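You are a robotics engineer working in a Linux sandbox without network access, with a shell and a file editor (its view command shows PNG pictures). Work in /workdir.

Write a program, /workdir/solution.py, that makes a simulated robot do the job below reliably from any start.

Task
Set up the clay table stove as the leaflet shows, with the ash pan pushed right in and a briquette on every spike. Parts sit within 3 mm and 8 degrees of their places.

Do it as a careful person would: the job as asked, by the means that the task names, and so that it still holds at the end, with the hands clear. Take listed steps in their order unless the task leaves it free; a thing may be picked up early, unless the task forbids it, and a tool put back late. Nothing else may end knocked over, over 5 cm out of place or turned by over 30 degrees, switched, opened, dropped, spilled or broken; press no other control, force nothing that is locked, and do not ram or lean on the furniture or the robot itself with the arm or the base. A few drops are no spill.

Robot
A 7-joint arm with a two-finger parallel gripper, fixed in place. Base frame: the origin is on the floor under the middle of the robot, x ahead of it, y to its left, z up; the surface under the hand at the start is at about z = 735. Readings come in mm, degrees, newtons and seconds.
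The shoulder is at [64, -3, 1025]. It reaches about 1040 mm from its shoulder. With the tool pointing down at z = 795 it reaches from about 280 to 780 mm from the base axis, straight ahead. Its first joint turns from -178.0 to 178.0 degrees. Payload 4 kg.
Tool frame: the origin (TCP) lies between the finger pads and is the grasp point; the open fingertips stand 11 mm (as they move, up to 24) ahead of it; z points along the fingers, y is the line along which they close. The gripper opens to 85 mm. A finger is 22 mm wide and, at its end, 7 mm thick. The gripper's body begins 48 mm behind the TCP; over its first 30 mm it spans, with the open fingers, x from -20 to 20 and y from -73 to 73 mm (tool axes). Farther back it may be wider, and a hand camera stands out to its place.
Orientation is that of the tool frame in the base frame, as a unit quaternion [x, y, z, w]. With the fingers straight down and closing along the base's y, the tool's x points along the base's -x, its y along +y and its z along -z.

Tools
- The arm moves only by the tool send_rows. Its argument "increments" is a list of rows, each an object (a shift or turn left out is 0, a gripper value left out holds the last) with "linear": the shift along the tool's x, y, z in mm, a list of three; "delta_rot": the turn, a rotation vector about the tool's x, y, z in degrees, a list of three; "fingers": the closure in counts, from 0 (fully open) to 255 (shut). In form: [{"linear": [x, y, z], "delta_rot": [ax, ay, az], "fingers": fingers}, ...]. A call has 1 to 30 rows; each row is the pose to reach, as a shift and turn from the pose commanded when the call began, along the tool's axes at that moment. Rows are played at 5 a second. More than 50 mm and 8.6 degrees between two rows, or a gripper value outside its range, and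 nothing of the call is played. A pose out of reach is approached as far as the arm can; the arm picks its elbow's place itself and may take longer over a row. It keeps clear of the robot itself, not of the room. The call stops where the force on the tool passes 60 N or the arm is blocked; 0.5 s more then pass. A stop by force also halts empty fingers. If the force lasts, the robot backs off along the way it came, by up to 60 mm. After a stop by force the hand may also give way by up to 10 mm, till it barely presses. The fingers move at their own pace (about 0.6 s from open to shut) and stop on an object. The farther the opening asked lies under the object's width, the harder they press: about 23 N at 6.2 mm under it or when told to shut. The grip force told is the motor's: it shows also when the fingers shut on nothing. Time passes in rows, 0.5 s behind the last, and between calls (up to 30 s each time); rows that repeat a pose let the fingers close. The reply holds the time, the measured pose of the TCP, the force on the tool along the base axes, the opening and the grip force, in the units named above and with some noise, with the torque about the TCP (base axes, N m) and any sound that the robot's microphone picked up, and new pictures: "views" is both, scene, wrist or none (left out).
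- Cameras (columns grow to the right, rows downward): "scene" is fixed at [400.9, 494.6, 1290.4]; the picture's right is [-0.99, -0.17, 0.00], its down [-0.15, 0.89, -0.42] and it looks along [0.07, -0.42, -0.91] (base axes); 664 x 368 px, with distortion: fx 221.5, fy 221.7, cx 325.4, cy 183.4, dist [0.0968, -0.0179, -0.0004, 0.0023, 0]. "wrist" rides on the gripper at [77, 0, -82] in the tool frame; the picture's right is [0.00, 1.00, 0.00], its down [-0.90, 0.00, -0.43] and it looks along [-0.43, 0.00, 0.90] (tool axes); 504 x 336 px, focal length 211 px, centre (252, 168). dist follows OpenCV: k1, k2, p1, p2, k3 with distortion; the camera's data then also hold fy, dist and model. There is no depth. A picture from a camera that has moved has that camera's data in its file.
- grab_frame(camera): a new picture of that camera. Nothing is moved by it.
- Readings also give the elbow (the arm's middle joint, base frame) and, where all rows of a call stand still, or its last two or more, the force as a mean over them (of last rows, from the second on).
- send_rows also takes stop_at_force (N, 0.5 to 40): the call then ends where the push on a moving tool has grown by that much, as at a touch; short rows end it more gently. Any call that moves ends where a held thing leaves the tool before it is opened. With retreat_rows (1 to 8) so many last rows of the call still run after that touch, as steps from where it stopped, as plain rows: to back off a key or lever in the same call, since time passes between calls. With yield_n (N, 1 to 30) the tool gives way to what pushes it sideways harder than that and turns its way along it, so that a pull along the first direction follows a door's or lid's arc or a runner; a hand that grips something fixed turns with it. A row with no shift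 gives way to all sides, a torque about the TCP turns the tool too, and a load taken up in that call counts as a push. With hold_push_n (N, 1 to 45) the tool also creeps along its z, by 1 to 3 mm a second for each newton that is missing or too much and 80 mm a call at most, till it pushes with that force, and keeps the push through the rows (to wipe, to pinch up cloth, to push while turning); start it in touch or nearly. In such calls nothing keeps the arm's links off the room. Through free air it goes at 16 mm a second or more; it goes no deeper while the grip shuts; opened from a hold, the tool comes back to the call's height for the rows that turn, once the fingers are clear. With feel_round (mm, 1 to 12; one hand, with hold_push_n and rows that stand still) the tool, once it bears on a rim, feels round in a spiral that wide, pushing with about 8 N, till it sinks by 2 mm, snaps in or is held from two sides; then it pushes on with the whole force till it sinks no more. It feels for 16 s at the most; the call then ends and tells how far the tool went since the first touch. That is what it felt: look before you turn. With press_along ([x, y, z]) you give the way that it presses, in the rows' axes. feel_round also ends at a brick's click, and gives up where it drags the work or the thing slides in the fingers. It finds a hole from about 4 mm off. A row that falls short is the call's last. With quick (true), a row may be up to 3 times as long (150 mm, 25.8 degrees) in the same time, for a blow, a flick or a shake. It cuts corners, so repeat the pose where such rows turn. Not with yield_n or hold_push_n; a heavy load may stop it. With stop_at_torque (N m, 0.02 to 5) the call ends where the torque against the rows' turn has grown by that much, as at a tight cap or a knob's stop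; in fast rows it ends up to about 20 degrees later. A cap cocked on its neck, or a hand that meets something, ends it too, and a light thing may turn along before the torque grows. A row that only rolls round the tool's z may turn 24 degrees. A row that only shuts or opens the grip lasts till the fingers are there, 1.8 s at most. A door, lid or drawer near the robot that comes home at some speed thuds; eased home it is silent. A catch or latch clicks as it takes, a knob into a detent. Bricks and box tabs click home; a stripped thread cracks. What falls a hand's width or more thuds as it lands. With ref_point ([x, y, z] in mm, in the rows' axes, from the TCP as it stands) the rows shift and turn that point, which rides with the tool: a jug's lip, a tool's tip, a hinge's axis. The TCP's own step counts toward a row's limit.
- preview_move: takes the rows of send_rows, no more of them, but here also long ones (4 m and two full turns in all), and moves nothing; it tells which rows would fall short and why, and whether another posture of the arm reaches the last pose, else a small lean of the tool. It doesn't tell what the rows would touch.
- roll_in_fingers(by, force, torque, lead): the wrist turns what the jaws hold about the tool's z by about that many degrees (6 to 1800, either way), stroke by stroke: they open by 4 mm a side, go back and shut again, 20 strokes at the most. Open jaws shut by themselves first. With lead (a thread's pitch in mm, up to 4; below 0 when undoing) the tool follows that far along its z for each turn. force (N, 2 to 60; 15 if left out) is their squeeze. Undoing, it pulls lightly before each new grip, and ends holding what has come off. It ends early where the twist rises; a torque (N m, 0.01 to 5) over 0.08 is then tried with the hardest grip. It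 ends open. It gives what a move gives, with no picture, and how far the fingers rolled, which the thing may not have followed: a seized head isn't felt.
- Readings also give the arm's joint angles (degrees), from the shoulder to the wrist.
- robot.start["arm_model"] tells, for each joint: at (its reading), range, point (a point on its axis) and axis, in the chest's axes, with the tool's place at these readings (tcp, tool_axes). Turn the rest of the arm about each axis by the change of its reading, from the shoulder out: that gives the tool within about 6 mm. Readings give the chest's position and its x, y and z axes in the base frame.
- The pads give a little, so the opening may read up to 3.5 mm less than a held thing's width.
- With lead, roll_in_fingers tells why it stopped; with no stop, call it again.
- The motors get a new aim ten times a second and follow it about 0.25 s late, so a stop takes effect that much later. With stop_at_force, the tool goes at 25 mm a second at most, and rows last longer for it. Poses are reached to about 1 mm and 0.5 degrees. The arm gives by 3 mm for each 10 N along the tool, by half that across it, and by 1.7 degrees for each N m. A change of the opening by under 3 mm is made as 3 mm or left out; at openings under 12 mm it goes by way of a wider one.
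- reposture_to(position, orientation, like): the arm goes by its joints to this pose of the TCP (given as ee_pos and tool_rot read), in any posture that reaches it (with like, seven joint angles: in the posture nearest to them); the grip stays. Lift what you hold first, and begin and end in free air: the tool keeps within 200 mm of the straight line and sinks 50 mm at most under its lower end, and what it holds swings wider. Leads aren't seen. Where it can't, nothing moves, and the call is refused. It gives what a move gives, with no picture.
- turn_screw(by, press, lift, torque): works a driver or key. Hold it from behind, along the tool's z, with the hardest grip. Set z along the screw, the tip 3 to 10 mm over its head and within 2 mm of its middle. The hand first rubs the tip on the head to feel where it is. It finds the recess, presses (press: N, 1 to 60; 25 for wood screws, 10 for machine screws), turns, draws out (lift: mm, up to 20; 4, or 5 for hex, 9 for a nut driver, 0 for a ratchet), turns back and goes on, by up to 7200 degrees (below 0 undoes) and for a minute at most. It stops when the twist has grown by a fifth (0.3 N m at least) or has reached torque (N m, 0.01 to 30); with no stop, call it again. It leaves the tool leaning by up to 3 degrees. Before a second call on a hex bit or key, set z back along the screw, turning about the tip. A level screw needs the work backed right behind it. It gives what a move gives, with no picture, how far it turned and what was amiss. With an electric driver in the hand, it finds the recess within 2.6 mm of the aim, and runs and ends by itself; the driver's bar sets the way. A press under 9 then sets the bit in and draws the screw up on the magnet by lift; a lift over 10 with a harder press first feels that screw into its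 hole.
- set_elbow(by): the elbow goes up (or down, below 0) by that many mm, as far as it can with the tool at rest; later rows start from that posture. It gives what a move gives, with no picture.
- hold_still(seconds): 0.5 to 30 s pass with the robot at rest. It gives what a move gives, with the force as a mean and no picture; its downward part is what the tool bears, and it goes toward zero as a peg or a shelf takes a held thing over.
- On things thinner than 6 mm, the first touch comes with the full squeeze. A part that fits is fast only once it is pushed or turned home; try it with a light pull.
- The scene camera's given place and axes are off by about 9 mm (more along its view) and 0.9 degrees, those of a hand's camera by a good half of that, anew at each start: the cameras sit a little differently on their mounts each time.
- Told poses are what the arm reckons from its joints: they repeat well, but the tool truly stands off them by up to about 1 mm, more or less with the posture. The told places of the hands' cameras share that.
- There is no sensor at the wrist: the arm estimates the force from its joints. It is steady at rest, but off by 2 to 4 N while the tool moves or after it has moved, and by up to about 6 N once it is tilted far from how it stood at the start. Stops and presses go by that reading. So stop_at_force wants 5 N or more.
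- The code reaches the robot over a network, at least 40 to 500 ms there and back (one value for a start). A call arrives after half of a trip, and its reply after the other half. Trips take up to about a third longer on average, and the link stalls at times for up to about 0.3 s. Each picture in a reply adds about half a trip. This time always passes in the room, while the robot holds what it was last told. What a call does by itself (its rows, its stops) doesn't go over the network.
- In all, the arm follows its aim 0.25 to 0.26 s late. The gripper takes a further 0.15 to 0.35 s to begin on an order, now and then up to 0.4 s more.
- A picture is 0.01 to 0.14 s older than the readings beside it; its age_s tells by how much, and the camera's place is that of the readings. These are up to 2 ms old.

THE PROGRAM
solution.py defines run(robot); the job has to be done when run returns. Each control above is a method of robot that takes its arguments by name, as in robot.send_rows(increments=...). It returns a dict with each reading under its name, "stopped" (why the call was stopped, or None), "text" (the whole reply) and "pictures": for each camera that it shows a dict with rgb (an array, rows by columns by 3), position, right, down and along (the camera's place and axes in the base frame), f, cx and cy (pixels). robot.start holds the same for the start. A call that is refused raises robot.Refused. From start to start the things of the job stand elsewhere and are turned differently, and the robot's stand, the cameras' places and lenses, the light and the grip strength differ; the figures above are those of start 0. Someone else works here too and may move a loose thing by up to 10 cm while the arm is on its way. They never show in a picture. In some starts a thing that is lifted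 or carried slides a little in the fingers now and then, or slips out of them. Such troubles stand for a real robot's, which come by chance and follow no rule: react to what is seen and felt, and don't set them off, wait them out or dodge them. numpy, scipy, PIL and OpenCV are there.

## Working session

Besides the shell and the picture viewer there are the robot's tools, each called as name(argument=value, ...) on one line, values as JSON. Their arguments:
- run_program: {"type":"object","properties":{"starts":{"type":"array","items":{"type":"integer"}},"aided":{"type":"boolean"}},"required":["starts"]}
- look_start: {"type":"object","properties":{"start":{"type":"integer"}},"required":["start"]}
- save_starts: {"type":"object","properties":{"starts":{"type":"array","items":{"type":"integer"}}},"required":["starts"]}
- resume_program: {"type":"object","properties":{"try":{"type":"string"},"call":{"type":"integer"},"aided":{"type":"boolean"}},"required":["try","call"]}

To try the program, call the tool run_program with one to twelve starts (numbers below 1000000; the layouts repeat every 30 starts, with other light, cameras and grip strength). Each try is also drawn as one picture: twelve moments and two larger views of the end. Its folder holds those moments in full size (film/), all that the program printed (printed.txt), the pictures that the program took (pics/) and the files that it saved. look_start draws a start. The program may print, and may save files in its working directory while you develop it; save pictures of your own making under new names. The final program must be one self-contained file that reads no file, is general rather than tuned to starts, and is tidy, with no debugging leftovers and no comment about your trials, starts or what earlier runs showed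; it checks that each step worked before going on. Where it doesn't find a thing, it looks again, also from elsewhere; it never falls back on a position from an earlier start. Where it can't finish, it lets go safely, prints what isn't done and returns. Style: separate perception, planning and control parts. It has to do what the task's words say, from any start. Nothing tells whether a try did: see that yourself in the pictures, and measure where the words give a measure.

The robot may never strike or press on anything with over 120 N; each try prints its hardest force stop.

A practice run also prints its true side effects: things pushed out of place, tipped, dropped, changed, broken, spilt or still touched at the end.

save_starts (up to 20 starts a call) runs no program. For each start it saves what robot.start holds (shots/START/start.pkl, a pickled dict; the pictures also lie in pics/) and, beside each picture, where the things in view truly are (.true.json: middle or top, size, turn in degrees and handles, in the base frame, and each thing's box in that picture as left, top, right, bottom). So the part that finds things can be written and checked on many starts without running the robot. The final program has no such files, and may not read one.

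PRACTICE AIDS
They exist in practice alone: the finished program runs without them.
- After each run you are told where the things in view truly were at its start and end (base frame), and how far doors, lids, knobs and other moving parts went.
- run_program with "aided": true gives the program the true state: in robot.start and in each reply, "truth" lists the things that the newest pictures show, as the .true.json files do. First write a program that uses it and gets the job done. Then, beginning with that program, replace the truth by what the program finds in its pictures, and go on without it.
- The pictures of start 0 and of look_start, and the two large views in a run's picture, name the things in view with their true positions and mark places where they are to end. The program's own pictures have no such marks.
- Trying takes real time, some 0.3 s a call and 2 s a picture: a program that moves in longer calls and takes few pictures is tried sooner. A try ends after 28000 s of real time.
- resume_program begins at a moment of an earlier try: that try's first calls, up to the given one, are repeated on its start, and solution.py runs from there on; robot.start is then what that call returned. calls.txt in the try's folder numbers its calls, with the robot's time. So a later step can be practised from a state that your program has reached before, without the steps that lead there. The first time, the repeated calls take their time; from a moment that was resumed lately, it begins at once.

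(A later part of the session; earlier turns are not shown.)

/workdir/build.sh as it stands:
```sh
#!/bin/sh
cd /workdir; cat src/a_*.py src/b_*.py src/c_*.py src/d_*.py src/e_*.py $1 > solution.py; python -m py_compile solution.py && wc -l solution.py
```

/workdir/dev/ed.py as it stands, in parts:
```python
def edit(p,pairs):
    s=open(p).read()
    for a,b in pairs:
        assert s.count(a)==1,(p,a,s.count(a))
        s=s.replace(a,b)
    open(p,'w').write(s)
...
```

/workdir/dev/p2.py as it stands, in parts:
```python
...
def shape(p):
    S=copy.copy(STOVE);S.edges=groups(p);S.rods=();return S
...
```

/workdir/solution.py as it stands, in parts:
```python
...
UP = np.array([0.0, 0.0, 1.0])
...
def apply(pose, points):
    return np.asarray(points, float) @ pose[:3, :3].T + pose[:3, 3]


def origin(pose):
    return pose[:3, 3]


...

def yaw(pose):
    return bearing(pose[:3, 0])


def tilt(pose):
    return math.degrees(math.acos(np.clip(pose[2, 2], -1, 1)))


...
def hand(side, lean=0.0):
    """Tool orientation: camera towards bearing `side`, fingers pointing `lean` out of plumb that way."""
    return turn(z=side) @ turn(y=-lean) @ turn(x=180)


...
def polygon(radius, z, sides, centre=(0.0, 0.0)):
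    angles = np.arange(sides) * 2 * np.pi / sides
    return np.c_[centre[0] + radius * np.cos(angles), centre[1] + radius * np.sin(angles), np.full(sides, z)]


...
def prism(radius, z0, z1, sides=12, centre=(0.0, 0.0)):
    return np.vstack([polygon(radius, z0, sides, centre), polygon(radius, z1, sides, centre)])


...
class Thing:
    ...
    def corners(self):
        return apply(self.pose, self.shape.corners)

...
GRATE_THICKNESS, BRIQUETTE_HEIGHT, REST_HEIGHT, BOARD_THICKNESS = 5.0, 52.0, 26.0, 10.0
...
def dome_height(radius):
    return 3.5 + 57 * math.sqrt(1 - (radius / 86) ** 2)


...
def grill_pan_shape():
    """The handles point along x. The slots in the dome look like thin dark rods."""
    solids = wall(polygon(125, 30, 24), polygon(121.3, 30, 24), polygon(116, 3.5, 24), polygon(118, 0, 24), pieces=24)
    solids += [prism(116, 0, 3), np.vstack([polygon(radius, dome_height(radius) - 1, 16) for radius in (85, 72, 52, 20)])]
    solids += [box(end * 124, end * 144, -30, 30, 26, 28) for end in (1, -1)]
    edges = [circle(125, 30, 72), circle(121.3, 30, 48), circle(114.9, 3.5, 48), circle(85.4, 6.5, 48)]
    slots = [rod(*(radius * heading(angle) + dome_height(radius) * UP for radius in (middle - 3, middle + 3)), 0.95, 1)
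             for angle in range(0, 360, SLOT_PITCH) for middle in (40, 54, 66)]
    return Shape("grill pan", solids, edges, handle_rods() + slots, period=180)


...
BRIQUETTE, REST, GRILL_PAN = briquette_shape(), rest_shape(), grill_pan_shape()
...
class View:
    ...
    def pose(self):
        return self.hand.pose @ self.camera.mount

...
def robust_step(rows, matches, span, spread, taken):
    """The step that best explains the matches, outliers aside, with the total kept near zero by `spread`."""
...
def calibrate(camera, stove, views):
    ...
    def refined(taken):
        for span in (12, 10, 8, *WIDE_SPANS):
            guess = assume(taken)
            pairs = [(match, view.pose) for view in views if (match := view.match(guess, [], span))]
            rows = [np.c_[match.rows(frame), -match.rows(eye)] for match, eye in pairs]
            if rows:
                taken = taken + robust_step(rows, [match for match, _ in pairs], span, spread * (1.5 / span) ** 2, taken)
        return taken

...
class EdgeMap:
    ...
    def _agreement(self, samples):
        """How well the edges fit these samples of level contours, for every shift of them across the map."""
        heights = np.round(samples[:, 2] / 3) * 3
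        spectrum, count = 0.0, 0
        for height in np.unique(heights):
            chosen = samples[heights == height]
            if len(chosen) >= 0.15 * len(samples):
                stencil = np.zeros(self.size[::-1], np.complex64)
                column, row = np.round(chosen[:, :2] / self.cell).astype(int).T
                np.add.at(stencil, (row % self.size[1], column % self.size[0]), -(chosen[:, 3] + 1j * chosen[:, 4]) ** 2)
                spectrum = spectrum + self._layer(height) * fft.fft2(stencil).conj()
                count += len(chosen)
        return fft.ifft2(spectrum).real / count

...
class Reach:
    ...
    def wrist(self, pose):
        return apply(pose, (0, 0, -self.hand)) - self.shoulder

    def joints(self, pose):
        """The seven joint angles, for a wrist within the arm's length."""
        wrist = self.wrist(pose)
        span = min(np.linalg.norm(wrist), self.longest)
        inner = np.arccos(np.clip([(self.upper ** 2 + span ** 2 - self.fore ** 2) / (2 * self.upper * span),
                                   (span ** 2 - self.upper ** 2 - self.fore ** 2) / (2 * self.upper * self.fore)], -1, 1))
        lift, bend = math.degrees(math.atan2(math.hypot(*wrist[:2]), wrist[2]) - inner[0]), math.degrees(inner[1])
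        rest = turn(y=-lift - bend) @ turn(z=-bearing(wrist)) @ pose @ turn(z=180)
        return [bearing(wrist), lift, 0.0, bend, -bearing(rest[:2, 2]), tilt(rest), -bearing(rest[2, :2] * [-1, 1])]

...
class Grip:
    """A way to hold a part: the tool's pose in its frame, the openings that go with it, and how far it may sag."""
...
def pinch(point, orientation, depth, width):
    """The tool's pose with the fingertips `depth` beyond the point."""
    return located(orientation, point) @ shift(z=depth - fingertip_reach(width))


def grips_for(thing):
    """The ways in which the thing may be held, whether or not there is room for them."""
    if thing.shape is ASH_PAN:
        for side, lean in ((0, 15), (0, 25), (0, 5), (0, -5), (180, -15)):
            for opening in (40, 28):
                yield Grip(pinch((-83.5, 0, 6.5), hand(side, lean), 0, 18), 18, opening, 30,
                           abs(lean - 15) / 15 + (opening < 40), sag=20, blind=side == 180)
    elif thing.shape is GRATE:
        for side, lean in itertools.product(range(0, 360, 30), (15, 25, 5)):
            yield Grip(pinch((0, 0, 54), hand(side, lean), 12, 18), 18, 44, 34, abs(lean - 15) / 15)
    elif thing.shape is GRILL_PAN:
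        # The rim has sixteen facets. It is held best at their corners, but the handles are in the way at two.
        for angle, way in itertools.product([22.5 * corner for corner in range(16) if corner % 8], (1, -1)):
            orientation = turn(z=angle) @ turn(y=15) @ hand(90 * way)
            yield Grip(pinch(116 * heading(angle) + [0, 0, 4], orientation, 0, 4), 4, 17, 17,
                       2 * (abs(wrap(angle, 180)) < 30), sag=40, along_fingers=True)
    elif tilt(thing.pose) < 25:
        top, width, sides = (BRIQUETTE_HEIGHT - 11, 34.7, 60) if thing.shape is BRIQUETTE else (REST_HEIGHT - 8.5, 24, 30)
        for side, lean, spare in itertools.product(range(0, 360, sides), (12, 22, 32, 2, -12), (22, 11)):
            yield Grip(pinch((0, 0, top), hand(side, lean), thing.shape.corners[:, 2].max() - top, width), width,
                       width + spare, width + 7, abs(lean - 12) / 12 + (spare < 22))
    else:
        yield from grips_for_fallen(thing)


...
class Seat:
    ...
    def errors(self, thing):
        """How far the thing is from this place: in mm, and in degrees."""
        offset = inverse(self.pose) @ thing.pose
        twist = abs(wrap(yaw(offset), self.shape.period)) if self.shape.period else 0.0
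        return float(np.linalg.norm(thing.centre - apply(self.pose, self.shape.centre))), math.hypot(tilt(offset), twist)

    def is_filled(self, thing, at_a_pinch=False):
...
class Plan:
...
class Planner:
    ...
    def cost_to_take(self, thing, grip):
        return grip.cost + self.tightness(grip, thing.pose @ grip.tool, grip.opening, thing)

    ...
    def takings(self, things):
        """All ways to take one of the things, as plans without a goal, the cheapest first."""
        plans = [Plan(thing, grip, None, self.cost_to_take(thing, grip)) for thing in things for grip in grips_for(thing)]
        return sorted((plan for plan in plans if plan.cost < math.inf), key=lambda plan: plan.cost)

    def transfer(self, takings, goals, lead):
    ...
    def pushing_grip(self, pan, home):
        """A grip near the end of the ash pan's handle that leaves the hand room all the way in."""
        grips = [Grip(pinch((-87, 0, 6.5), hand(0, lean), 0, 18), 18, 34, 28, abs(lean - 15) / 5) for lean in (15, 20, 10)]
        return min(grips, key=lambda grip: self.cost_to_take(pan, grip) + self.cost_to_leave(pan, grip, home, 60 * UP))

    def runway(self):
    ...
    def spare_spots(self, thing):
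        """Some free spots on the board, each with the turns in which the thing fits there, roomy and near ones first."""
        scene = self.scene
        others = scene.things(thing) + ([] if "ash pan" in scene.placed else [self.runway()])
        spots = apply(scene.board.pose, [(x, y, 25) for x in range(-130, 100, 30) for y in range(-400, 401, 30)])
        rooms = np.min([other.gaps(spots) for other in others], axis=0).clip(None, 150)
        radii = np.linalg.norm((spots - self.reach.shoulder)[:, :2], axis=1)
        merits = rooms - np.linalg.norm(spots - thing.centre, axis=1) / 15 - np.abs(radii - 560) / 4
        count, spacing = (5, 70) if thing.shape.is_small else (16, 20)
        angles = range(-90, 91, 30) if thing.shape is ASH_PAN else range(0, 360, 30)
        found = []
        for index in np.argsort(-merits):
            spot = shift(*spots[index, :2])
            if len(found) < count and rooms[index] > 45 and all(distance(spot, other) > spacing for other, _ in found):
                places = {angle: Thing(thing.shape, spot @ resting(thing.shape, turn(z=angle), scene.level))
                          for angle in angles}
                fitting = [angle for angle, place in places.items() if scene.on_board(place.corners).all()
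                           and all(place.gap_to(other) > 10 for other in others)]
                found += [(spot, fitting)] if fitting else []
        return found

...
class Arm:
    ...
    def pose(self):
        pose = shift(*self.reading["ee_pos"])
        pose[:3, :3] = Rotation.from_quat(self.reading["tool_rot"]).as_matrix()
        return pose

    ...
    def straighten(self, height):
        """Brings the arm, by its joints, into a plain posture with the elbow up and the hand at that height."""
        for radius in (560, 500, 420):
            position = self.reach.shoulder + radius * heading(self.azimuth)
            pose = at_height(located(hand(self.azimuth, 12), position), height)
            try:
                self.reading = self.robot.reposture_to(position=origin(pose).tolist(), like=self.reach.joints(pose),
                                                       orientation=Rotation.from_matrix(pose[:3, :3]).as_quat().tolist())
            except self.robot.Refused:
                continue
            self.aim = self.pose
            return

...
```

```bash
cd /workdir && awk 'length > 120 {print FILENAME": "FNR": "length}' src/*.py; cat dev/ed.py dev/lib.py; ls runs | tail -20
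```

```text
src/b_models.py: 213: 122
src/c_perception.py: 201: 121
src/c_perception.py: 241: 121
src/d_planning.py: 31: 122
src/d_planning.py: 98: 122
src/d_planning.py: 169: 121
src/d_planning.py: 278: 122
src/d_planning.py: 300: 123
src/d_planning.py: 314: 121
src/e_control.py: 133: 121
def edit(p,pairs):
    s=open(p).read()
    for a,b in pairs:
        assert s.count(a)==1,(p,a,s.count(a))
        s=s.replace(a,b)
    open(p,'w').write(s)
def between(p,a,b):
    s=open(p).read();i=s.index(a);return s[i:s.index(b,i)]
A,B,C,D,E=['/workdir/src/'+n for n in ('a_geometry.py','b_models.py','c_perception.py','d_planning.py','e_control.py')]
import pickle,glob,time,sys
exec(open('/workdir/src/a_geometry.py').read()+open('/workdir/src/b_models.py').read()+open('/workdir/src/c_perception.py').read())
np.set_printoptions(precision=2,suppress=True,linewidth=200)
def toolpose(r):
    p=shift(*r['ee_pos']);p[:3,:3]=Rotation.from_quat(r['tool_rot']).as_matrix();return p
def load(s):
    sh=pickle.load(open(f'/workdir/runs/015_start{s}/shots.pkl','rb'))
    cam=Camera(sh[0]['pic'],toolpose(sh[0]['reading']))
    for x in sh: x['view']=View(x['pic'],toolpose(x['reading']),x['reading']['opening'],cam)
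    truth={}
    for x in sh:
        for t in x['truth']: truth[(t['name'],tuple(t['centre']))]=t
    return sh,cam,list(truth.values())
def draw(view,things,k=2,gamma=.8,hand=False):
    im=cv2.resize((255*(view.image/255)**gamma).astype(np.uint8),None,fx=k,fy=k,interpolation=cv2.INTER_CUBIC)[...,::-1].copy()
    P=lambda u:tuple(np.round(((u+.5)*k-.5)*16).astype(int))
    for t in things:
        m=view.match(t,[o for o in things if o is not t],1.5)
        if m is None: continue
        for u,o,d in zip(view.project(m.points),m.offsets,m.distinct):
            v=d*np.exp(-(o/.8)**2)
            cv2.circle(im,P(u),18,(0,int(255*v),int(255*(1-v))),-1,cv2.LINE_AA,4)
    if hand:
        for s in view.hand.shape.solids:
            h=cv2.convexHull(((view.project(apply(view.hand.pose,s)).clip(-4000,4000)+.5)*k).astype(np.int32));cv2.polylines(im,[h],True,(255,255,0),1)
    return im
def grid(ims,cols,out='/workdir/pics/v.png'):
    ims=list(ims)
    while len(ims)%cols: ims.append(ims[0]*0)
    cv2.imwrite(out,np.vstack([np.hstack(ims[i:i+cols]) for i in range(0,len(ims),cols)]))
CAL0=None
def single(f,cal=True):
    d=pickle.load(open(f'/workdir/runs/{f}.pkl','rb'));tool=toolpose(d['state'])
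    cam=Camera(d['pictures']['wrist'],tool)
    if cal:
        m=shift(77,0,-82);m[:3,:3]=Rotation.from_matrix(np.array([[0,1,0],[-.9026,0,-.4305],[-.4305,0,.9026]]).T).as_matrix()
        cam.mount=m@shift(4.34,.97,-4.63)@turn(.04,.52,-.16)
    return View(d['pictures']['wrist'],tool,d['state']['opening'],cam),d.get('truth') or pickle.load(open('/workdir/runs/007_start0/ash_pre.pkl','rb'))['truth']
SH={'ash pan':(ASH_PAN,90),'spiked grate':(GRATE,90),'short charcoal briquette':(BRIQUETTE,30),'pan rest':(REST,0),'domed grill pan':(GRILL_PAN,0),'clay table stove':(STOVE,90)}
def from_truth(truth):
    out=[]
    for t in truth:
        if t['name'] in SH:
            S,o=SH[t['name']];p=shift(*t['centre'])@turn(z=t['yaw']+o)@shift(*-S.centre)
            if S is STOVE: p=shift(*t['centre'][:2],745)
            out.append(Thing(S,p));out[-1].t=t
    return out
def support(t,v,o): return rated(t,v,o).support
class _Cam: pass
def runviews(name):
    V=pickle.load(open(f'/workdir/runs/{name}/views.pkl','rb'));cam=_Cam();cam.mount=V[-1]['mount'];out=[]
    for x in V:
        v=View(x['image'],x['tool'],x['opening'],cam);v.truth=x['truth'];v.call=x['call'];v.opening=x['opening'];out.append(v)
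    return out
def raw(view,k=2,gamma=.6):
    return cv2.resize((255*(view.image/255)**gamma).astype(np.uint8),None,fx=k,fy=k,interpolation=cv2.INTER_CUBIC)[...,::-1].copy()
import json
def picviews(run):
    fs=sorted(glob.glob(f'/workdir/runs/{run}/pics/*_wrist.json'));P=[]
    for f in fs:
        j=json.load(open(f));j['rgb']=cv2.imread(f[:-5]+'.png')[...,::-1].copy();P.append(j)
    s=run.split('start')[1]
    def told(j):
        p=shift(*j['position']);p[:3,:3]=Rotation.from_matrix(np.array([j['right'],j['down'],j['along']]).T).as_matrix();return p
    m=shift(77,0,-82);m[:3,:3]=Rotation.from_matrix(np.array([[0,1,0],[-.9026,0,-.4305],[-.4305,0,.9026]]).T).as_matrix()
    cam=_Cam();cam.mount=m
    return [View(j,told(j)@inverse(m),85,cam) for j in P[1:]],cam
034_start100
034_start101
034_start102
034_start103
034_start104
034_start105
034_start106
034_start107
034_start108
034_start109
034_start110
034_start111
035_start102
035_start46
036_start102
036_start104
036_start110
036_start121
036_start122
036_start123
```

```bash
cd /workdir && timeout 570 dev/py plan1.py 2>&1 | tail -50
```

```text
0 [672. 294.] 1.7 0.0 0.0 3.7 2.2 2.6 1.3 1.3 0.8 0.0 1.7 1.1 7s
1 [722. 294.] 1.6 0.0 1.0 7.4 6.3 6.4 1.3 1.3 3.0 0.0 0.0 4.5 8s
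2 [722. 244.] [aside ash pan ('ash pan', np.float64(6.6), array([590.,  55., 745.]), 90, 0)] 1.8 0.0 0.7 4.7 6.3 4.2 1.3 [aside briquette 6 ('briquette', 9.5, array([620., -36., 745.]), 180, 0)] 1.3 0.9 0.0 0.0 0.5 8s
3 [722. 194.] 1.9 0.0 0.0 3.7 4.5 2.2 1.4 4.6 1.1 0.0 0.0 0.4 7s
4 [672. 194.] 2.0 0.0 0.0 1.3 1.9 2.3 1.4 2.3 0.0 0.0 0.0 1.0 7s
5 [672. 144.] 2.2 0.0 0.0 1.3 1.7 2.1 1.4 1.3 0.0 0.0 0.8 1.3 7s
6 [672. 244.] 1.8 0.0 0.0 2.1 2.0 2.5 1.3 1.3 1.0 0.0 0.0 0.8 8s
7 [622. 194.] 2.0 0.0 0.0 1.3 1.9 2.4 1.4 1.3 0.0 0.0 0.1 0.3 7s
8 [672. 294.] 1.7 0.0 0.0 3.6 2.2 2.6 1.3 1.3 0.9 0.0 0.0 0.7 8s
9 [622. 144.] 2.2 0.0 0.0 1.3 1.8 2.2 1.4 1.3 0.0 0.2 0.3 1.1 7s
10 [622. 194.] 2.0 0.0 0.0 1.3 1.9 2.4 1.4 1.3 0.0 0.0 0.0 1.0 7s
11 [672. 244.] 1.8 0.0 0.0 2.1 2.0 2.5 1.3 1.3 0.9 0.0 3.4 0.8 7s
12 [672. 194.] 2.0 0.0 0.0 1.3 1.9 2.3 1.4 2.3 0.0 0.1 0.0 1.0 7s
13 [622. 194.] 2.0 0.0 0.0 1.3 1.9 2.4 1.4 1.3 0.0 0.3 0.6 0.9 7s
14 [622. 194.] 2.0 0.0 0.0 1.3 1.9 2.4 1.4 1.3 0.0 0.0 0.0 0.3 7s
15 [622. 344.] 1.6 0.0 0.1 3.0 2.5 2.3 1.3 1.3 0.8 0.0 0.0 0.5 7s
16 [622. 344.] 1.6 0.0 0.1 3.0 2.5 2.3 1.3 1.3 0.9 0.0 0.8 0.5 7s
17 [622. 144.] 2.2 0.0 0.0 1.3 1.8 2.2 1.4 1.3 0.0 0.1 0.2 1.1 6s
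18 [622. 194.] 2.0 0.0 0.0 1.3 1.9 2.4 1.4 1.3 0.0 0.0 0.2 1.3 7s
19 [722. 194.] 1.9 0.0 0.0 3.7 4.5 2.2 1.4 4.6 0.9 0.0 0.0 1.2 7s
20 [672. 344.] 1.5 0.0 0.4 4.0 6.4 6.4 1.3 1.3 0.9 0.0 0.0 2.1 10s
21 [672. 244.] 1.8 0.0 0.0 2.1 2.0 2.5 1.3 1.3 1.0 0.0 1.9 0.8 7s
22 [672. 294.] 1.7 0.0 0.0 3.6 2.2 2.6 1.3 1.3 0.8 0.0 0.0 1.0 8s
23 [622. 194.] 2.0 0.0 0.0 1.3 1.9 2.4 1.4 1.3 0.0 0.0 0.0 0.9 8s
24 [622. 244.] 1.8 0.0 0.0 1.3 2.1 2.6 1.3 1.3 0.0 0.0 0.0 0.7 8s
25 [722. 244.] 1.7 0.0 0.7 4.7 6.3 4.2 1.4 1.3 0.9 0.0 0.0 3.0 10s
26 [672. 144.] 2.2 0.0 0.0 1.3 1.8 2.1 1.4 2.3 0.0 0.0 0.0 0.4 7s
27 [672. 244.] 1.8 0.0 0.0 2.1 2.0 2.5 1.3 1.3 0.9 0.0 0.1 0.8 8s
28 [622. 144.] 2.2 0.0 0.0 1.3 1.8 2.2 1.4 1.3 0.0 0.0 0.2 1.1 8s
29 [722.  94.] 2.4 0.0 0.0 2.8 1.7 1.9 1.5 4.5 2.1 0.0 0.0 1.8 7s
```

```bash
cd /workdir && cp -r src old/src_v4 && cat > dev/tidy1.py <<'EOF'
from ed import *
edit(B,[('''    solids += [prism(116, 0, 3), np.vstack([polygon(radius, dome_height(radius) - 1, 16) for radius in (85, 72, 52, 20)])]
''','''    dome = np.vstack([polygon(radius, dome_height(radius) - 1, 16) for radius in (85, 72, 52, 20)])
    solids += [prism(116, 0, 3), dome]
''')])
edit(C,[('''                taken = taken + robust_step(rows, [match for match, _ in pairs], span, spread * (1.5 / span) ** 2, taken)
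''','''                matches = [match for match, _ in pairs]
                taken = taken + robust_step(rows, matches, span, spread * (1.5 / span) ** 2, taken)
'''),
('''                np.add.at(stencil, (row % self.size[1], column % self.size[0]), -(chosen[:, 3] + 1j * chosen[:, 4]) ** 2)
''','''                directions = chosen[:, 3] + 1j * chosen[:, 4]
                np.add.at(stencil, (row % self.size[1], column % self.size[0]), -directions ** 2)
''')])
edit(D,[('''        inner = np.arccos(np.clip([(self.upper ** 2 + span ** 2 - self.fore ** 2) / (2 * self.upper * span),
                                   (span ** 2 - self.upper ** 2 - self.fore ** 2) / (2 * self.upper * self.fore)], -1, 1))
        lift, bend = math.degrees(math.atan2(math.hypot(*wrist[:2]), wrist[2]) - inner[0]), math.degrees(inner[1])
''','''        lift = math.degrees(math.atan2(math.hypot(*wrist[:2]), wrist[2])) - corner(self.upper, span, self.fore)
        bend = 180 - corner(self.upper, self.fore, span)
'''),
('''        top, width, sides = (BRIQUETTE_HEIGHT - 11, 34.7, 60) if thing.shape is BRIQUETTE else (REST_HEIGHT - 8.5, 24, 30)
        for side, lean, spare in itertools.product(range(0, 360, sides), (12, 22, 32, 2, -12), (22, 11)):
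            yield Grip(pinch((0, 0, top), hand(side, lean), thing.shape.corners[:, 2].max() - top, width), width,
                       width + spare, width + 7, abs(lean - 12) / 12 + (spare < 22))
''','''        depth, width, pitch = (11, 34.7, 60) if thing.shape is BRIQUETTE else (8.5, 24, 30)
        point = (thing.shape.corners[:, 2].max() - depth) * UP
        for side, lean, spare in itertools.product(range(0, 360, pitch), (12, 22, 32, 2, -12), (22, 11)):
            yield Grip(pinch(point, hand(side, lean), depth, width), width, width + spare, width + 7,
                       abs(lean - 12) / 12 + (spare < 22))
'''),
('''        return float(np.linalg.norm(thing.centre - apply(self.pose, self.shape.centre))), math.hypot(tilt(offset), twist)
''','''        away = float(np.linalg.norm(thing.centre - apply(self.pose, self.shape.centre)))
        return away, math.hypot(tilt(offset), twist)
'''),
('''        plans = [Plan(thing, grip, None, self.cost_to_take(thing, grip)) for thing in things for grip in grips_for(thing)]
''','''        plans = [Plan(thing, grip, None, self.cost_to_take(thing, grip))
                 for thing in things for grip in grips_for(thing)]
'''),
('''        grips = [Grip(pinch((-87, 0, 6.5), hand(0, lean), 0, 18), 18, 34, 28, abs(lean - 15) / 5) for lean in (15, 20, 10)]
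''','''        grips = [Grip(pinch((-87, 0, 6.5), hand(0, lean), 0, 18), 18, 34, 28, abs(lean - 15) / 5)
                 for lean in (15, 20, 10)]
'''),
('''"""Some free spots on the board, each with the turns in which the thing fits there, roomy and near ones first."""''',
 '''"""Some free spots on the board, roomy and near ones first, each with the turns in which the thing fits."""'''),
])
edit(A,[('''def yaw(pose):''','''def corner(first, second, opposite):
    """The angle between two sides of a triangle."""
    return math.degrees(math.acos(np.clip((first ** 2 + second ** 2 - opposite ** 2) / (2 * first * second), -1, 1)))


def yaw(pose):''')])
edit(D,[('''itertools.product([22.5 * corner for corner in range(16) if corner % 8], (1, -1))''','''itertools.product([22.5 * k for k in range(16) if k % 8], (1, -1))''')])
edit(E,[('''            try:
                self.reading = self.robot.reposture_to(position=origin(pose).tolist(), like=self.reach.joints(pose),
                                                       orientation=Rotation.from_matrix(pose[:3, :3]).as_quat().tolist())
''','''            orientation = Rotation.from_matrix(pose[:3, :3]).as_quat().tolist()
            try:
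                self.reading = self.robot.reposture_to(position=origin(pose).tolist(), orientation=orientation,
                                                       like=self.reach.joints(pose))
''')])
EOF
dev/py tidy1.py && ./build.sh && awk 'length > 120 {print FILENAME": "FNR": "length}' solution.py; dev/py plan1.py 1 2 29; python -m pyflakes solution.py 2>&1 | head
```

```text
1773 solution.py
1 [722. 294.] 1.6 0.0 1.0 7.4 6.3 6.4 1.3 1.3 3.0 0.0 0.0 4.5 9s
2 [722. 244.] [aside ash pan ('ash pan', np.float64(6.6), array([590.,  55., 745.]), 90, 0)] 1.8 0.0 0.7 4.7 6.3 4.2 1.3 [aside briquette 6 ('briquette', 9.5, array([620., -36., 745.]), 180, 0)] 1.3 0.9 0.0 0.0 0.5 9s
29 [722.  94.] 2.4 0.0 0.0 2.8 1.7 1.9 1.5 4.5 2.1 0.0 0.0 1.8 7s
python3.13: No module named pyflakes
```

```bash
cd /workdir && ./build.sh dev/probe.py
```

```text
1840 solution.py
```

run_program(starts=[124,125,126,127,128,145,146,147,148,149,141,142], aided=true)

```text
start 124: the program ran to its end; ended at 686 s after 327 calls; force stops 0; side effects: none; picture: runs/037_start124/film.png
truly, at the start (base frame, mm): ash pan middle [540.0, 11.0, 760.0], turned 0.0 degrees; spiked grate middle [702.0, -41.0, 776.0], turned -60.0 degrees; short charcoal briquette middle [525.0, -196.0, 771.0], turned -90.0 degrees; short charcoal briquette middle [595.0, -196.0, 771.0], turned -79.0 degrees; short charcoal briquette middle [665.0, -196.0, 771.0], turned -68.0 degrees; short charcoal briquette middle [745.0, -222.0, 771.0], turned -120.0 degrees; short charcoal briquette middle [520.0, -126.0, 771.0], turned -46.0 degrees; short charcoal briquette middle [588.0, -131.0, 771.0], turned -35.0 degrees; pan rest middle [508.0, 384.0, 758.0], turned -90.0 degrees; pan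 rest middle [442.0, 419.0, 748.0], turned 102.0 degrees; pan rest middle [508.0, 272.0, 758.0], turned -90.0 degrees; domed grill pan middle [638.0, 499.0, 775.0], turned 0.0 degrees
truly, at the end (base frame, mm): ash pan middle [633.0, 194.0, 772.0], turned -90.0 degrees; pan rest middle [587.0, 244.0, 858.0], turned -90.0 degrees; domed grill pan middle [672.0, 193.0, 901.0], turned -90.0 degrees; clay table stove middle [672.0, 194.0, 801.0], turned -90.0 degrees; stove kit board middle [640.0, 194.0, 748.0], turned -90.0 degrees
The stove is set up.

start 125: the program ran to its end; ended at 781 s after 349 calls; force stops 0; side effects: none; picture: runs/037_start125/film.png
truly, at the start (base frame, mm): ash pan middle [540.0, -39.0, 760.0], turned 0.0 degrees; spiked grate middle [702.0, -91.0, 776.0], turned -60.0 degrees; short charcoal briquette middle [525.0, -246.0, 771.0], turned -90.0 degrees; short charcoal briquette middle [595.0, -246.0, 771.0], turned -79.0 degrees; short charcoal briquette middle [665.0, -246.0, 771.0], turned -68.0 degrees; short charcoal briquette middle [735.0, -246.0, 771.0], turned -57.0 degrees; short charcoal briquette middle [454.0, -126.0, 761.0], turned -47.0 degrees; short charcoal briquette middle [588.0, -181.0, 771.0], turned -35.0 degrees; pan rest middle [437.0, 382.0, 748.0], turned -143.0 degrees; pan rest middle [508.0, 278.0, 758.0], turned -90.0 degrees; pan rest middle [423.0, 8.0, 748.0], turned 42.0 degrees; domed grill pan middle [638.0, 449.0, 775.0], turned 0.0 degrees
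truly, at the end (base frame, mm): ash pan middle [634.0, 144.0, 772.0], turned -90.0 degrees; pan rest middle [587.0, 194.0, 858.0], turned -173.0 degrees; domed grill pan middle [672.0, 144.0, 901.0], turned -90.0 degrees; clay table stove middle [672.0, 144.0, 801.0], turned -90.0 degrees; stove kit board middle [640.0, 144.0, 748.0], turned -90.0 degrees
grill pan: things are not where they were around the grill pan
The stove is set up.

start 126: the program ran to its end; ended at 638 s after 327 calls; force stops 0; side effects: none; picture: runs/037_start126/film.png
truly, at the start (base frame, mm): ash pan middle [540.0, 61.0, 760.0], turned 0.0 degrees; spiked grate middle [702.0, 9.0, 776.0], turned -60.0 degrees; short charcoal briquette middle [523.0, -155.0, 771.0], turned -86.0 degrees; short charcoal briquette middle [595.0, -146.0, 771.0], turned -79.0 degrees; short charcoal briquette middle [665.0, -146.0, 771.0], turned -68.0 degrees; short charcoal briquette middle [735.0, -146.0, 771.0], turned -57.0 degrees; short charcoal briquette middle [520.0, -76.0, 771.0], turned -46.0 degrees; short charcoal briquette middle [588.0, -81.0, 771.0], turned -35.0 degrees; pan rest middle [523.0, 372.0, 758.0], turned -2.0 degrees; pan rest middle [427.0, 477.0, 748.0], turned -61.0 degrees; pan rest middle [508.0, 322.0, 758.0], turned -90.0 degrees; domed grill pan middle [638.0, 549.0, 775.0], turned 0.0 degrees; clay table stove middle [672.0, 244.0, 801.0], turned -90.0 degrees; stove kit board middle [640.0, 244.0, 748.0], turned -90.0 degrees
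truly, at the end (base frame, mm): ash pan middle [633.0, 244.0, 772.0], turned -90.0 degrees; pan rest middle [586.0, 294.0, 858.0], turned -91.0 degrees; domed grill pan middle [672.0, 243.0, 901.0], turned -90.0 degrees; clay table stove middle [672.0, 244.0, 801.0], turned -90.0 degrees; stove kit board middle [640.0, 244.0, 748.0], turned -90.0 degrees
The stove is set up.

start 127: the program ran to its end; ended at 624 s after 335 calls; force stops 0; side effects: none; picture: runs/037_start127/film.png
truly, at the start (base frame, mm): ash pan middle [490.0, 11.0, 760.0], turned 0.0 degrees; spiked grate middle [652.0, -41.0, 776.0], turned -60.0 degrees; short charcoal briquette middle [445.0, -173.0, 771.0], turned -49.0 degrees; short charcoal briquette middle [545.0, -196.0, 771.0], turned -79.0 degrees; short charcoal briquette middle [615.0, -196.0, 771.0], turned -68.0 degrees; short charcoal briquette middle [693.0, -206.0, 771.0], turned 34.0 degrees; short charcoal briquette middle [395.0, -82.0, 761.0], turned 33.0 degrees; short charcoal briquette middle [538.0, -131.0, 771.0], turned -35.0 degrees; pan rest middle [386.0, 421.0, 748.0], turned -145.0 degrees; pan rest middle [521.0, 334.0, 758.0], turned 98.0 degrees; pan rest middle [458.0, 272.0, 758.0], turned -90.0 degrees; domed grill pan middle [584.0, 586.0, 775.0], turned 85.0 degrees; clay table stove middle [622.0, 194.0, 801.0], turned -90.0 degrees; stove kit board middle [590.0, 194.0, 748.0], turned -90.0 degrees
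truly, at the end (base frame, mm): ash pan middle [583.0, 194.0, 772.0], turned -90.0 degrees; pan rest middle [622.0, 95.0, 858.0], turned 98.0 degrees; domed grill pan middle [624.0, 195.0, 901.0], turned 90.0 degrees; clay table stove middle [622.0, 194.0, 801.0], turned -90.0 degrees; stove kit board middle [590.0, 194.0, 748.0], turned -90.0 degrees
The stove is set up.

start 128: the program ran to its end; ended at 780 s after 352 calls; force stops 0; side effects: none; picture: runs/037_start128/film.png
truly, at the start (base frame, mm): ash pan middle [540.0, 111.0, 760.0], turned 0.0 degrees; spiked grate middle [702.0, 59.0, 776.0], turned -60.0 degrees; short charcoal briquette middle [503.0, -95.0, 771.0], turned -105.0 degrees; short charcoal briquette middle [595.0, -96.0, 771.0], turned -79.0 degrees; short charcoal briquette middle [665.0, -96.0, 771.0], turned -68.0 degrees; short charcoal briquette middle [735.0, -96.0, 771.0], turned -57.0 degrees; short charcoal briquette middle [520.0, -26.0, 771.0], turned -46.0 degrees; short charcoal briquette middle [588.0, -31.0, 771.0], turned -35.0 degrees; pan rest middle [434.0, 545.0, 748.0], turned -87.0 degrees; pan rest middle [508.0, 428.0, 758.0], turned -90.0 degrees; pan rest middle [508.0, 372.0, 758.0], turned -90.0 degrees; domed grill pan middle [638.0, 599.0, 775.0], turned 0.0 degrees
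truly, at the end (base frame, mm): ash pan middle [633.0, 295.0, 772.0], turned -90.0 degrees; pan rest middle [587.0, 344.0, 858.0], turned -90.0 degrees; domed grill pan middle [671.0, 293.0, 901.0], turned -91.0 degrees; clay table stove middle [672.0, 294.0, 801.0], turned -90.0 degrees; stove kit board middle [640.0, 294.0, 748.0], turned -90.0 degrees
grate: things are not where they were around the grate
The stove is set up.

start 145: the program ran to its end; ended at 778 s after 385 calls; force stops 0; side effects: none; picture: runs/037_start145/film.png
truly, at the start (base frame, mm): ash pan middle [590.0, 61.0, 760.0], turned 0.0 degrees; spiked grate middle [752.0, 9.0, 776.0], turned -60.0 degrees; short charcoal briquette middle [575.0, -146.0, 771.0], turned -90.0 degrees; short charcoal briquette middle [645.0, -146.0, 771.0], turned -79.0 degrees; short charcoal briquette middle [705.0, -150.0, 771.0], turned -169.0 degrees; short charcoal briquette middle [785.0, -146.0, 771.0], turned -57.0 degrees; short charcoal briquette middle [570.0, -76.0, 771.0], turned -46.0 degrees; short charcoal briquette middle [638.0, -81.0, 771.0], turned -35.0 degrees; pan rest middle [475.0, 477.0, 748.0], turned 46.0 degrees; pan rest middle [539.0, 376.0, 758.0], turned 98.0 degrees; pan rest middle [558.0, 322.0, 758.0], turned -90.0 degrees; domed grill pan middle [688.0, 549.0, 775.0], turned 0.0 degrees; clay table stove middle [722.0, 244.0, 801.0], turned -90.0 degrees; stove kit board middle [690.0, 244.0, 748.0], turned -90.0 degrees
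truly, at the end (base frame, mm): ash pan middle [683.0, 243.0, 772.0], turned -90.0 degrees; pan rest middle [636.0, 294.0, 858.0], turned -90.0 degrees; domed grill pan middle [722.0, 242.0, 901.0], turned -91.0 degrees; clay table stove middle [722.0, 244.0, 801.0], turned -90.0 degrees; stove kit board middle [690.0, 244.0, 748.0], turned -90.0 degrees
briquette 2: a move was stopped (stopped in row 5: the held thing left the tool; the commanded pose is now the measured one)
grill pan: a move was stopped (stopped in row 13: the held thing left the tool; the commanded pose is now the measured one)
The stove is set up.

start 146: the program ran to its end; ended at 667 s after 358 calls; force stops 0; side effects: none; picture: runs/037_start146/film.png
truly, at the start (base frame, mm): ash pan middle [540.0, -39.0, 760.0], turned 0.0 degrees; spiked grate middle [702.0, -91.0, 776.0], turned -60.0 degrees; short charcoal briquette middle [525.0, -246.0, 771.0], turned -90.0 degrees; short charcoal briquette middle [595.0, -246.0, 771.0], turned -79.0 degrees; short charcoal briquette middle [665.0, -246.0, 771.0], turned -68.0 degrees; short charcoal briquette middle [735.0, -284.0, 771.0], turned 98.0 degrees; short charcoal briquette middle [520.0, -176.0, 771.0], turned -46.0 degrees; short charcoal briquette middle [588.0, -181.0, 771.0], turned -35.0 degrees; pan rest middle [421.0, 379.0, 748.0], turned -87.0 degrees; pan rest middle [508.0, 278.0, 758.0], turned -90.0 degrees; pan rest middle [508.0, 222.0, 758.0], turned -90.0 degrees; domed grill pan middle [647.0, 508.0, 775.0], turned -95.0 degrees; clay table stove middle [672.0, 144.0, 801.0], turned -90.0 degrees; stove kit board middle [640.0, 144.0, 748.0], turned -90.0 degrees
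truly, at the end (base frame, mm): ash pan middle [633.0, 144.0, 772.0], turned -90.0 degrees; domed grill pan middle [672.0, 144.0, 901.0], turned -90.0 degrees; clay table stove middle [672.0, 144.0, 801.0], turned -90.0 degrees; stove kit board middle [640.0, 144.0, 748.0], turned -90.0 degrees
The stove is set up.

start 147: the program ran to its end; ended at 732 s after 367 calls; force stops 0; side effects: none; picture: runs/037_start147/film.png
truly, at the start (base frame, mm): ash pan middle [540.0, 61.0, 760.0], turned 0.0 degrees; spiked grate middle [702.0, 9.0, 776.0], turned -60.0 degrees; short charcoal briquette middle [525.0, -146.0, 771.0], turned -90.0 degrees; short charcoal briquette middle [595.0, -146.0, 771.0], turned -79.0 degrees; short charcoal briquette middle [665.0, -146.0, 771.0], turned -68.0 degrees; short charcoal briquette middle [745.0, -148.0, 771.0], turned 52.0 degrees; short charcoal briquette middle [520.0, -76.0, 771.0], turned -46.0 degrees; short charcoal briquette middle [588.0, -81.0, 771.0], turned -35.0 degrees; pan rest middle [508.0, 434.0, 758.0], turned -90.0 degrees; pan rest middle [455.0, 471.0, 748.0], turned 9.0 degrees; pan rest middle [508.0, 322.0, 758.0], turned -90.0 degrees; domed grill pan middle [638.0, 549.0, 775.0], turned 0.0 degrees
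truly, at the end (base frame, mm): ash pan middle [633.0, 245.0, 772.0], turned -90.0 degrees; pan rest middle [587.0, 293.0, 858.0], turned -62.0 degrees; domed grill pan middle [672.0, 243.0, 901.0], turned -90.0 degrees; clay table stove middle [672.0, 244.0, 801.0], turned -90.0 degrees; stove kit board middle [640.0, 244.0, 748.0], turned -90.0 degrees
pan rest 2: the fingers did not close on the pan rest
The stove is set up.

start 148: the program ran to its end; ended at 712 s after 363 calls; force stops 0; side effects: none; picture: runs/037_start148/film.png
truly, at the start (base frame, mm): ash pan middle [490.0, -39.0, 760.0], turned 0.0 degrees; spiked grate middle [652.0, -91.0, 776.0], turned -60.0 degrees; short charcoal briquette middle [475.0, -246.0, 771.0], turned -90.0 degrees; short charcoal briquette middle [545.0, -246.0, 771.0], turned -79.0 degrees; short charcoal briquette middle [615.0, -246.0, 771.0], turned -68.0 degrees; short charcoal briquette middle [680.0, -275.0, 771.0], turned -130.0 degrees; short charcoal briquette middle [470.0, -176.0, 771.0], turned -46.0 degrees; short charcoal briquette middle [538.0, -181.0, 771.0], turned -35.0 degrees; pan rest middle [385.0, 374.0, 748.0], turned -4.0 degrees; pan rest middle [458.0, 278.0, 758.0], turned -90.0 degrees; pan rest middle [458.0, 222.0, 758.0], turned -90.0 degrees; domed grill pan middle [588.0, 449.0, 775.0], turned 0.0 degrees; clay table stove middle [622.0, 144.0, 801.0], turned -90.0 degrees; stove kit board middle [590.0, 144.0, 748.0], turned -90.0 degrees
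truly, at the end (base frame, mm): ash pan middle [584.0, 144.0, 772.0], turned -90.0 degrees; pan rest middle [623.0, 45.0, 858.0], turned -150.0 degrees; domed grill pan middle [622.0, 145.0, 901.0], turned -90.0 degrees; clay table stove middle [622.0, 144.0, 801.0], turned -90.0 degrees; stove kit board middle [590.0, 144.0, 748.0], turned -90.0 degrees
briquette 2: things are not where they were around the briquette
The stove is set up.

start 149: the program ran to its end; ended at 702 s after 332 calls; force stops 0; side effects: none; picture: runs/037_start149/film.png
truly, at the start (base frame, mm): ash pan middle [590.0, -89.0, 760.0], turned 0.0 degrees; spiked grate middle [752.0, -141.0, 776.0], turned -60.0 degrees; short charcoal briquette middle [585.0, -315.0, 771.0], turned -97.0 degrees; short charcoal briquette middle [645.0, -296.0, 771.0], turned -79.0 degrees; short charcoal briquette middle [715.0, -296.0, 771.0], turned -68.0 degrees; short charcoal briquette middle [785.0, -296.0, 771.0], turned -57.0 degrees; short charcoal briquette middle [505.0, -166.0, 761.0], turned 94.0 degrees; short charcoal briquette middle [638.0, -231.0, 771.0], turned -35.0 degrees; pan rest middle [476.0, 306.0, 748.0], turned -158.0 degrees; pan rest middle [643.0, 240.0, 758.0], turned 146.0 degrees; pan rest middle [558.0, 172.0, 758.0], turned -90.0 degrees; domed grill pan middle [688.0, 399.0, 775.0], turned 0.0 degrees; clay table stove middle [722.0, 94.0, 801.0], turned -90.0 degrees
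truly, at the end (base frame, mm): ash pan middle [683.0, 94.0, 772.0], turned -90.0 degrees; pan rest middle [637.0, 143.0, 858.0], turned 172.0 degrees; domed grill pan middle [721.0, 94.0, 901.0], turned -90.0 degrees; clay table stove middle [722.0, 94.0, 801.0], turned -90.0 degrees; stove kit board middle [690.0, 94.0, 748.0], turned -90.0 degrees
The stove is set up.

start 141: the program ran to its end; ended at 690 s after 332 calls; force stops 0; side effects: none; picture: runs/037_start141/film.png
truly, at the start (base frame, mm): ash pan middle [540.0, 61.0, 760.0], turned 0.0 degrees; spiked grate middle [702.0, 9.0, 776.0], turned -60.0 degrees; short charcoal briquette middle [511.0, -155.0, 771.0], turned 176.0 degrees; short charcoal briquette middle [595.0, -146.0, 771.0], turned -79.0 degrees; short charcoal briquette middle [665.0, -146.0, 771.0], turned -68.0 degrees; short charcoal briquette middle [735.0, -146.0, 771.0], turned -57.0 degrees; short charcoal briquette middle [520.0, -76.0, 771.0], turned -46.0 degrees; short charcoal briquette middle [588.0, -81.0, 771.0], turned -35.0 degrees; pan rest middle [466.0, 506.0, 748.0], turned -85.0 degrees; pan rest middle [412.0, 463.0, 748.0], turned -176.0 degrees; pan rest middle [508.0, 322.0, 758.0], turned -90.0 degrees; domed grill pan middle [638.0, 549.0, 775.0], turned 0.0 degrees
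truly, at the end (base frame, mm): ash pan middle [633.0, 244.0, 772.0], turned -90.0 degrees; domed grill pan middle [672.0, 243.0, 901.0], turned -90.0 degrees; clay table stove middle [672.0, 244.0, 801.0], turned -90.0 degrees; stove kit board middle [640.0, 244.0, 748.0], turned -90.0 degrees
The stove is set up.

start 142: the program ran to its end; ended at 656 s after 337 calls; force stops 0; side effects: none; picture: runs/037_start142/film.png
truly, at the start (base frame, mm): ash pan middle [540.0, 111.0, 760.0], turned 0.0 degrees; spiked grate middle [702.0, 59.0, 776.0], turned -60.0 degrees; short charcoal briquette middle [525.0, -96.0, 771.0], turned -90.0 degrees; short charcoal briquette middle [595.0, -96.0, 771.0], turned -79.0 degrees; short charcoal briquette middle [665.0, -96.0, 771.0], turned -68.0 degrees; short charcoal briquette middle [769.0, -129.0, 771.0], turned -1.0 degrees; short charcoal briquette middle [520.0, -26.0, 771.0], turned -46.0 degrees; short charcoal briquette middle [588.0, -31.0, 771.0], turned -35.0 degrees; pan rest middle [562.0, 450.0, 758.0], turned 40.0 degrees; pan rest middle [508.0, 428.0, 758.0], turned -90.0 degrees; pan rest middle [508.0, 372.0, 758.0], turned -90.0 degrees; domed grill pan middle [646.0, 658.0, 775.0], turned -172.0 degrees; clay table stove middle [672.0, 294.0, 801.0], turned -90.0 degrees
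truly, at the end (base frame, mm): ash pan middle [633.0, 295.0, 772.0], turned -90.0 degrees; pan rest middle [587.0, 343.0, 858.0], turned -90.0 degrees; domed grill pan middle [672.0, 293.0, 901.0], turned 90.0 degrees; clay table stove middle [672.0, 294.0, 801.0], turned -90.0 degrees; stove kit board middle [640.0, 294.0, 748.0], turned -90.0 degrees
The stove is set up.
```

```bash
cd /workdir && dev/py chk.py 037; for s in 127 145; do grep -n "pan: seen\|errors grill\|seated.*grill" runs/037_start$s/log.txt; done; grep -n -B12 -A6 '!! pan rest 2' runs/037_start147/log.txt | cut -c1-230
```

```text
37_start124 12 pan:1.0/0/0 gra:0.0/0/0 bri:0.0/0/0 bri:0.2/0/0 bri:0.8/0/0 bri:0.2/0/0 bri:0.8/0/0 bri:1.0/0/0 res:0.9/0/0 res:0.9/0/0 res:0.0/0/0 pan:1.0/0/0 letgo 12 str 2 oor 0
37_start125 12 pan:0.0/0/0 gra:1.4/0/0 bri:1.4/1/0 bri:1.0/0/0 bri:0.8/0/0 bri:1.6/0/0 bri:2.0/1/0 bri:1.0/0/0 res:1.4/0/0 res:0.9/0/0 res:1.0/0/0 pan:0.0/0/0 letgo 12 str 3 oor 0
37_start126 12 pan:1.0/0/0 gra:0.0/0/0 bri:0.0/0/0 bri:0.2/1/0 bri:0.2/0/0 bri:1.3/1/0 bri:1.0/0/0 bri:0.0/0/0 res:0.6/0/0 res:0.6/0/0 res:1.0/0/0 pan:1.0/0/0 letgo 12 str 2 oor 0
37_start127 12 pan:1.0/0/0 gra:1.4/0/0 bri:1.4/0/0 bri:1.0/0/0 bri:1.3/0/0 bri:1.0/0/0 bri:1.3/0/0 bri:1.4/0/0 res:0.6/0/0 res:0.6/0/0 res:0.0/0/0 pan:2.2/0/0 letgo 12 str 2 oor 0
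37_start128 12 pan:1.4/0/0 gra:0.0/0/0 bri:0.0/0/0 bri:0.8/0/0 bri:0.2/0/0 bri:0.8/0/0 bri:0.2/0/0 bri:0.0/0/0 res:0.6/0/0 res:0.9/0/0 res:1.0/0/0 pan:1.4/1/0 letgo 12 str 1 oor 0
37_start141 12 pan:1.0/0/0 gra:1.0/0/0 bri:0.0/0/0 bri:1.0/0/0 bri:1.0/0/0 bri:0.2/0/0 bri:1.3/0/0 bri:1.0/1/0 res:0.6/0/0 res:0.9/0/0 res:0.0/0/0 pan:1.0/0/0 letgo 12 str 3 oor 0
37_start142 12 pan:1.4/0/0 gra:0.0/0/0 bri:1.4/0/0 bri:1.0/0/0 bri:0.8/0/0 bri:0.2/0/0 bri:0.8/0/0 bri:1.0/0/0 res:0.6/0/0 res:0.9/0/0 res:1.0/0/0 pan:1.0/0/0 letgo 12 str 1 oor 0
37_start145 12 pan:1.4/0/0 gra:1.0/0/0 bri:0.0/0/0 bri:1.3/0/0 bri:1.0/1/0 bri:1.0/0/0 bri:0.2/0/0 bri:0.0/1/0 res:0.6/0/0 res:0.6/0/0 res:1.0/0/0 pan:2.0/1/0 letgo 12 str 2 oor 0
37_start146 12 pan:1.0/0/0 gra:1.4/0/0 bri:1.0/0/0 bri:1.6/0/0 bri:1.8/0/0 bri:1.2/1/0 bri:0.8/0/0 bri:1.0/0/0 res:0.6/0/0 res:0.9/0/0 res:1.0/0/0 pan:0.0/0/0 letgo 12 str 2 oor 0
37_start147 12 pan:1.4/0/0 gra:1.4/0/0 bri:1.4/1/0 bri:1.0/0/0 bri:0.8/0/0 bri:1.6/0/0 bri:1.3/0/0 bri:1.4/0/0 res:0.6/0/0 res:0.9/0/0 res:1.0/0/0 pan:1.0/0/0 letgo 12 str 3 oor 0
37_start148 12 pan:0.0/0/0 gra:0.0/0/0 bri:1.0/0/0 bri:0.2/0/0 bri:0.2/0/0 bri:0.2/0/0 bri:0.2/0/0 bri:0.0/0/0 res:0.6/0/0 res:0.6/0/0 res:1.0/0/0 pan:1.0/0/0 letgo 12 str 4 oor 0
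37_start149 12 pan:1.0/0/0 gra:1.0/0/0 bri:1.0/0/0 bri:1.3/0/0 bri:1.0/0/0 bri:0.2/0/0 bri:1.0/0/0 bri:1.0/0/0 res:0.9/0/0 res:0.9/0/0 res:1.0/0/0 pan:1.0/0/0 letgo 12 str 3 oor 0
171:[ 622.4 c334] seated v67 grill pan [624.  194.3 899.1] tilt 0.1 yaw 90.1 sup 0.84/1048 moved [ 2.   0.3 -0.5]  ERR [-0.  -0.7 -1.9] tt 0
173:[ 622.4 c334] seated v67 grill pan [624.  194.3 899.1] tilt 0.1 yaw 90.1 sup 0.84/1048 moved [ 1.8  0.2 -0.9]  ERR [-0.  -0.7 -1.9] tt 0
174:[ 622.4 c334]    pan: seen - nominal (towards grip, across, up) [-0.2 -0.5 -5.6] seen - left [-1.8 -0.1 -0.9] nominal tilt [ 2.6  0.2 57.2]
175:[ 622.4 c334]    errors grill pan [2.1 0.1]
214:[ 775.8 c384] seated v87 grill pan [721. 243. 901.] tilt 0.1 yaw 89.3 sup 0.85/1032 moved [-0.5 -1.5 -0.3]  ERR [-1.  1. -0.] tt 0
216:[ 775.8 c384] seated v87 grill pan [721. 243. 901.] tilt 0.1 yaw -90.7 sup 0.85/1032 moved [-0.4 -1.5 -1.2]  ERR [-1.  1. -0.] tt 0
217:[ 775.8 c384]    pan: seen - nominal (towards grip, across, up) [ -0.8   0.4 -34.1] seen - left [-0.7  1.3 -1.2] nominal tilt [14.9  0.5 55.3]
218:[ 775.8 c384]    errors grill pan [1.6 0.6]
108-[ 469.2 c232] follow v46 True pan rest [508.1 433.  759. ] tilt 0.0 yaw 0.0 sup 0.56/54  ERR [ 0.1 -1.   1. ] tt 0
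109-[ 485.1 c241] in hand v47 pan rest sup 0.66/44 slide [ 0.8 -0.4 -0.4] [-0.   0.4 -0.1] w 23.8  ERR [-0.3  0.4  1.5] tt 0
110-[ 485.1 c241]    drift [0. 0. 0.]
111-[ 488.6 c244] in hand v48 pan rest sup 0.67/44 slide [ 0.4  0.  -0.7] [-0.1  0.1 -0.1] w 23.8  ERR [0.2 0.4 2.7] tt 0
112-[ 488.6 c244]    drift [0. 0. 0.]
113-[ 496.1 c249] let go pan rest [757.6 293.3 860.5] [2.4, 2.7, 4.6] [16.5, 54.5, -12.1, 56.1, 9.3, 48.2, 3.6]
114-[ 502.3 c253]    drift [-0.4 -0.1  0. ]
115-[ 502.3 c253] seated v49 pan rest [757.7 292.6 859.2] tilt 0.1 yaw 0.0 sup 0.56/54 moved [-0.  -0.7  0. ]  ERR [-0.3 -0.4  1.2] tt 0
116-[ 502.3 c253]    errors pan rest 1 [0.7 0.1]
117-[ 502.3 c253]    errors pan rest 1 [0.7 0.1]
118-[ 502.3 c253] plan ('pan rest', array([508.1, 321.4, 759. ]), 0.0, (array([  0., -12.,   0.]), 29.99937522286598), 30.010889368209387, 46)
119-[ 507.1 c255] follow v50 True pan rest [508.1 321.2 759. ] tilt 0.0 yaw -0.0 sup 0.55/56  ERR [ 0.1 -0.8  1. ] tt 0
120:[ 519.0 c261] !! pan rest 2: the fingers did not close on the pan rest
121-[ 548.3 c275] found (v56) stove [672.1 243.9 802.1] tilt 0.1 yaw 0.0 sup 0.69/1540 
122-      grill pan [638.3 548.5 774.8] tilt 0.1 yaw -0.1 sup 0.76/766 
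123-      pan rest [455.3 469.7 748.8] tilt 0.1 yaw 0.0 sup 0.74/168 
124-      pan rest [544.7 365.1 759. ] tilt 0.0 yaw 0.0 sup 0.69/167
125-[ 569.5 c281] settle v59 pan rest [544.7 365.1 759. ] tilt 0.0 yaw 0.0 sup 0.69/167 => pan rest [544.2 365.5 759. ] tilt 0.0 yaw 0.0 sup 0.70/147 ERR [ 0.2 -0.5  1. ] tt 0
126-[ 569.5 c281] plan ('pan rest', array([544.2, 365.5, 759. ]), 0.1, (array([  0., -12.,   0.]), 0.003594154760268951), 30.010889368209394, 46)
```

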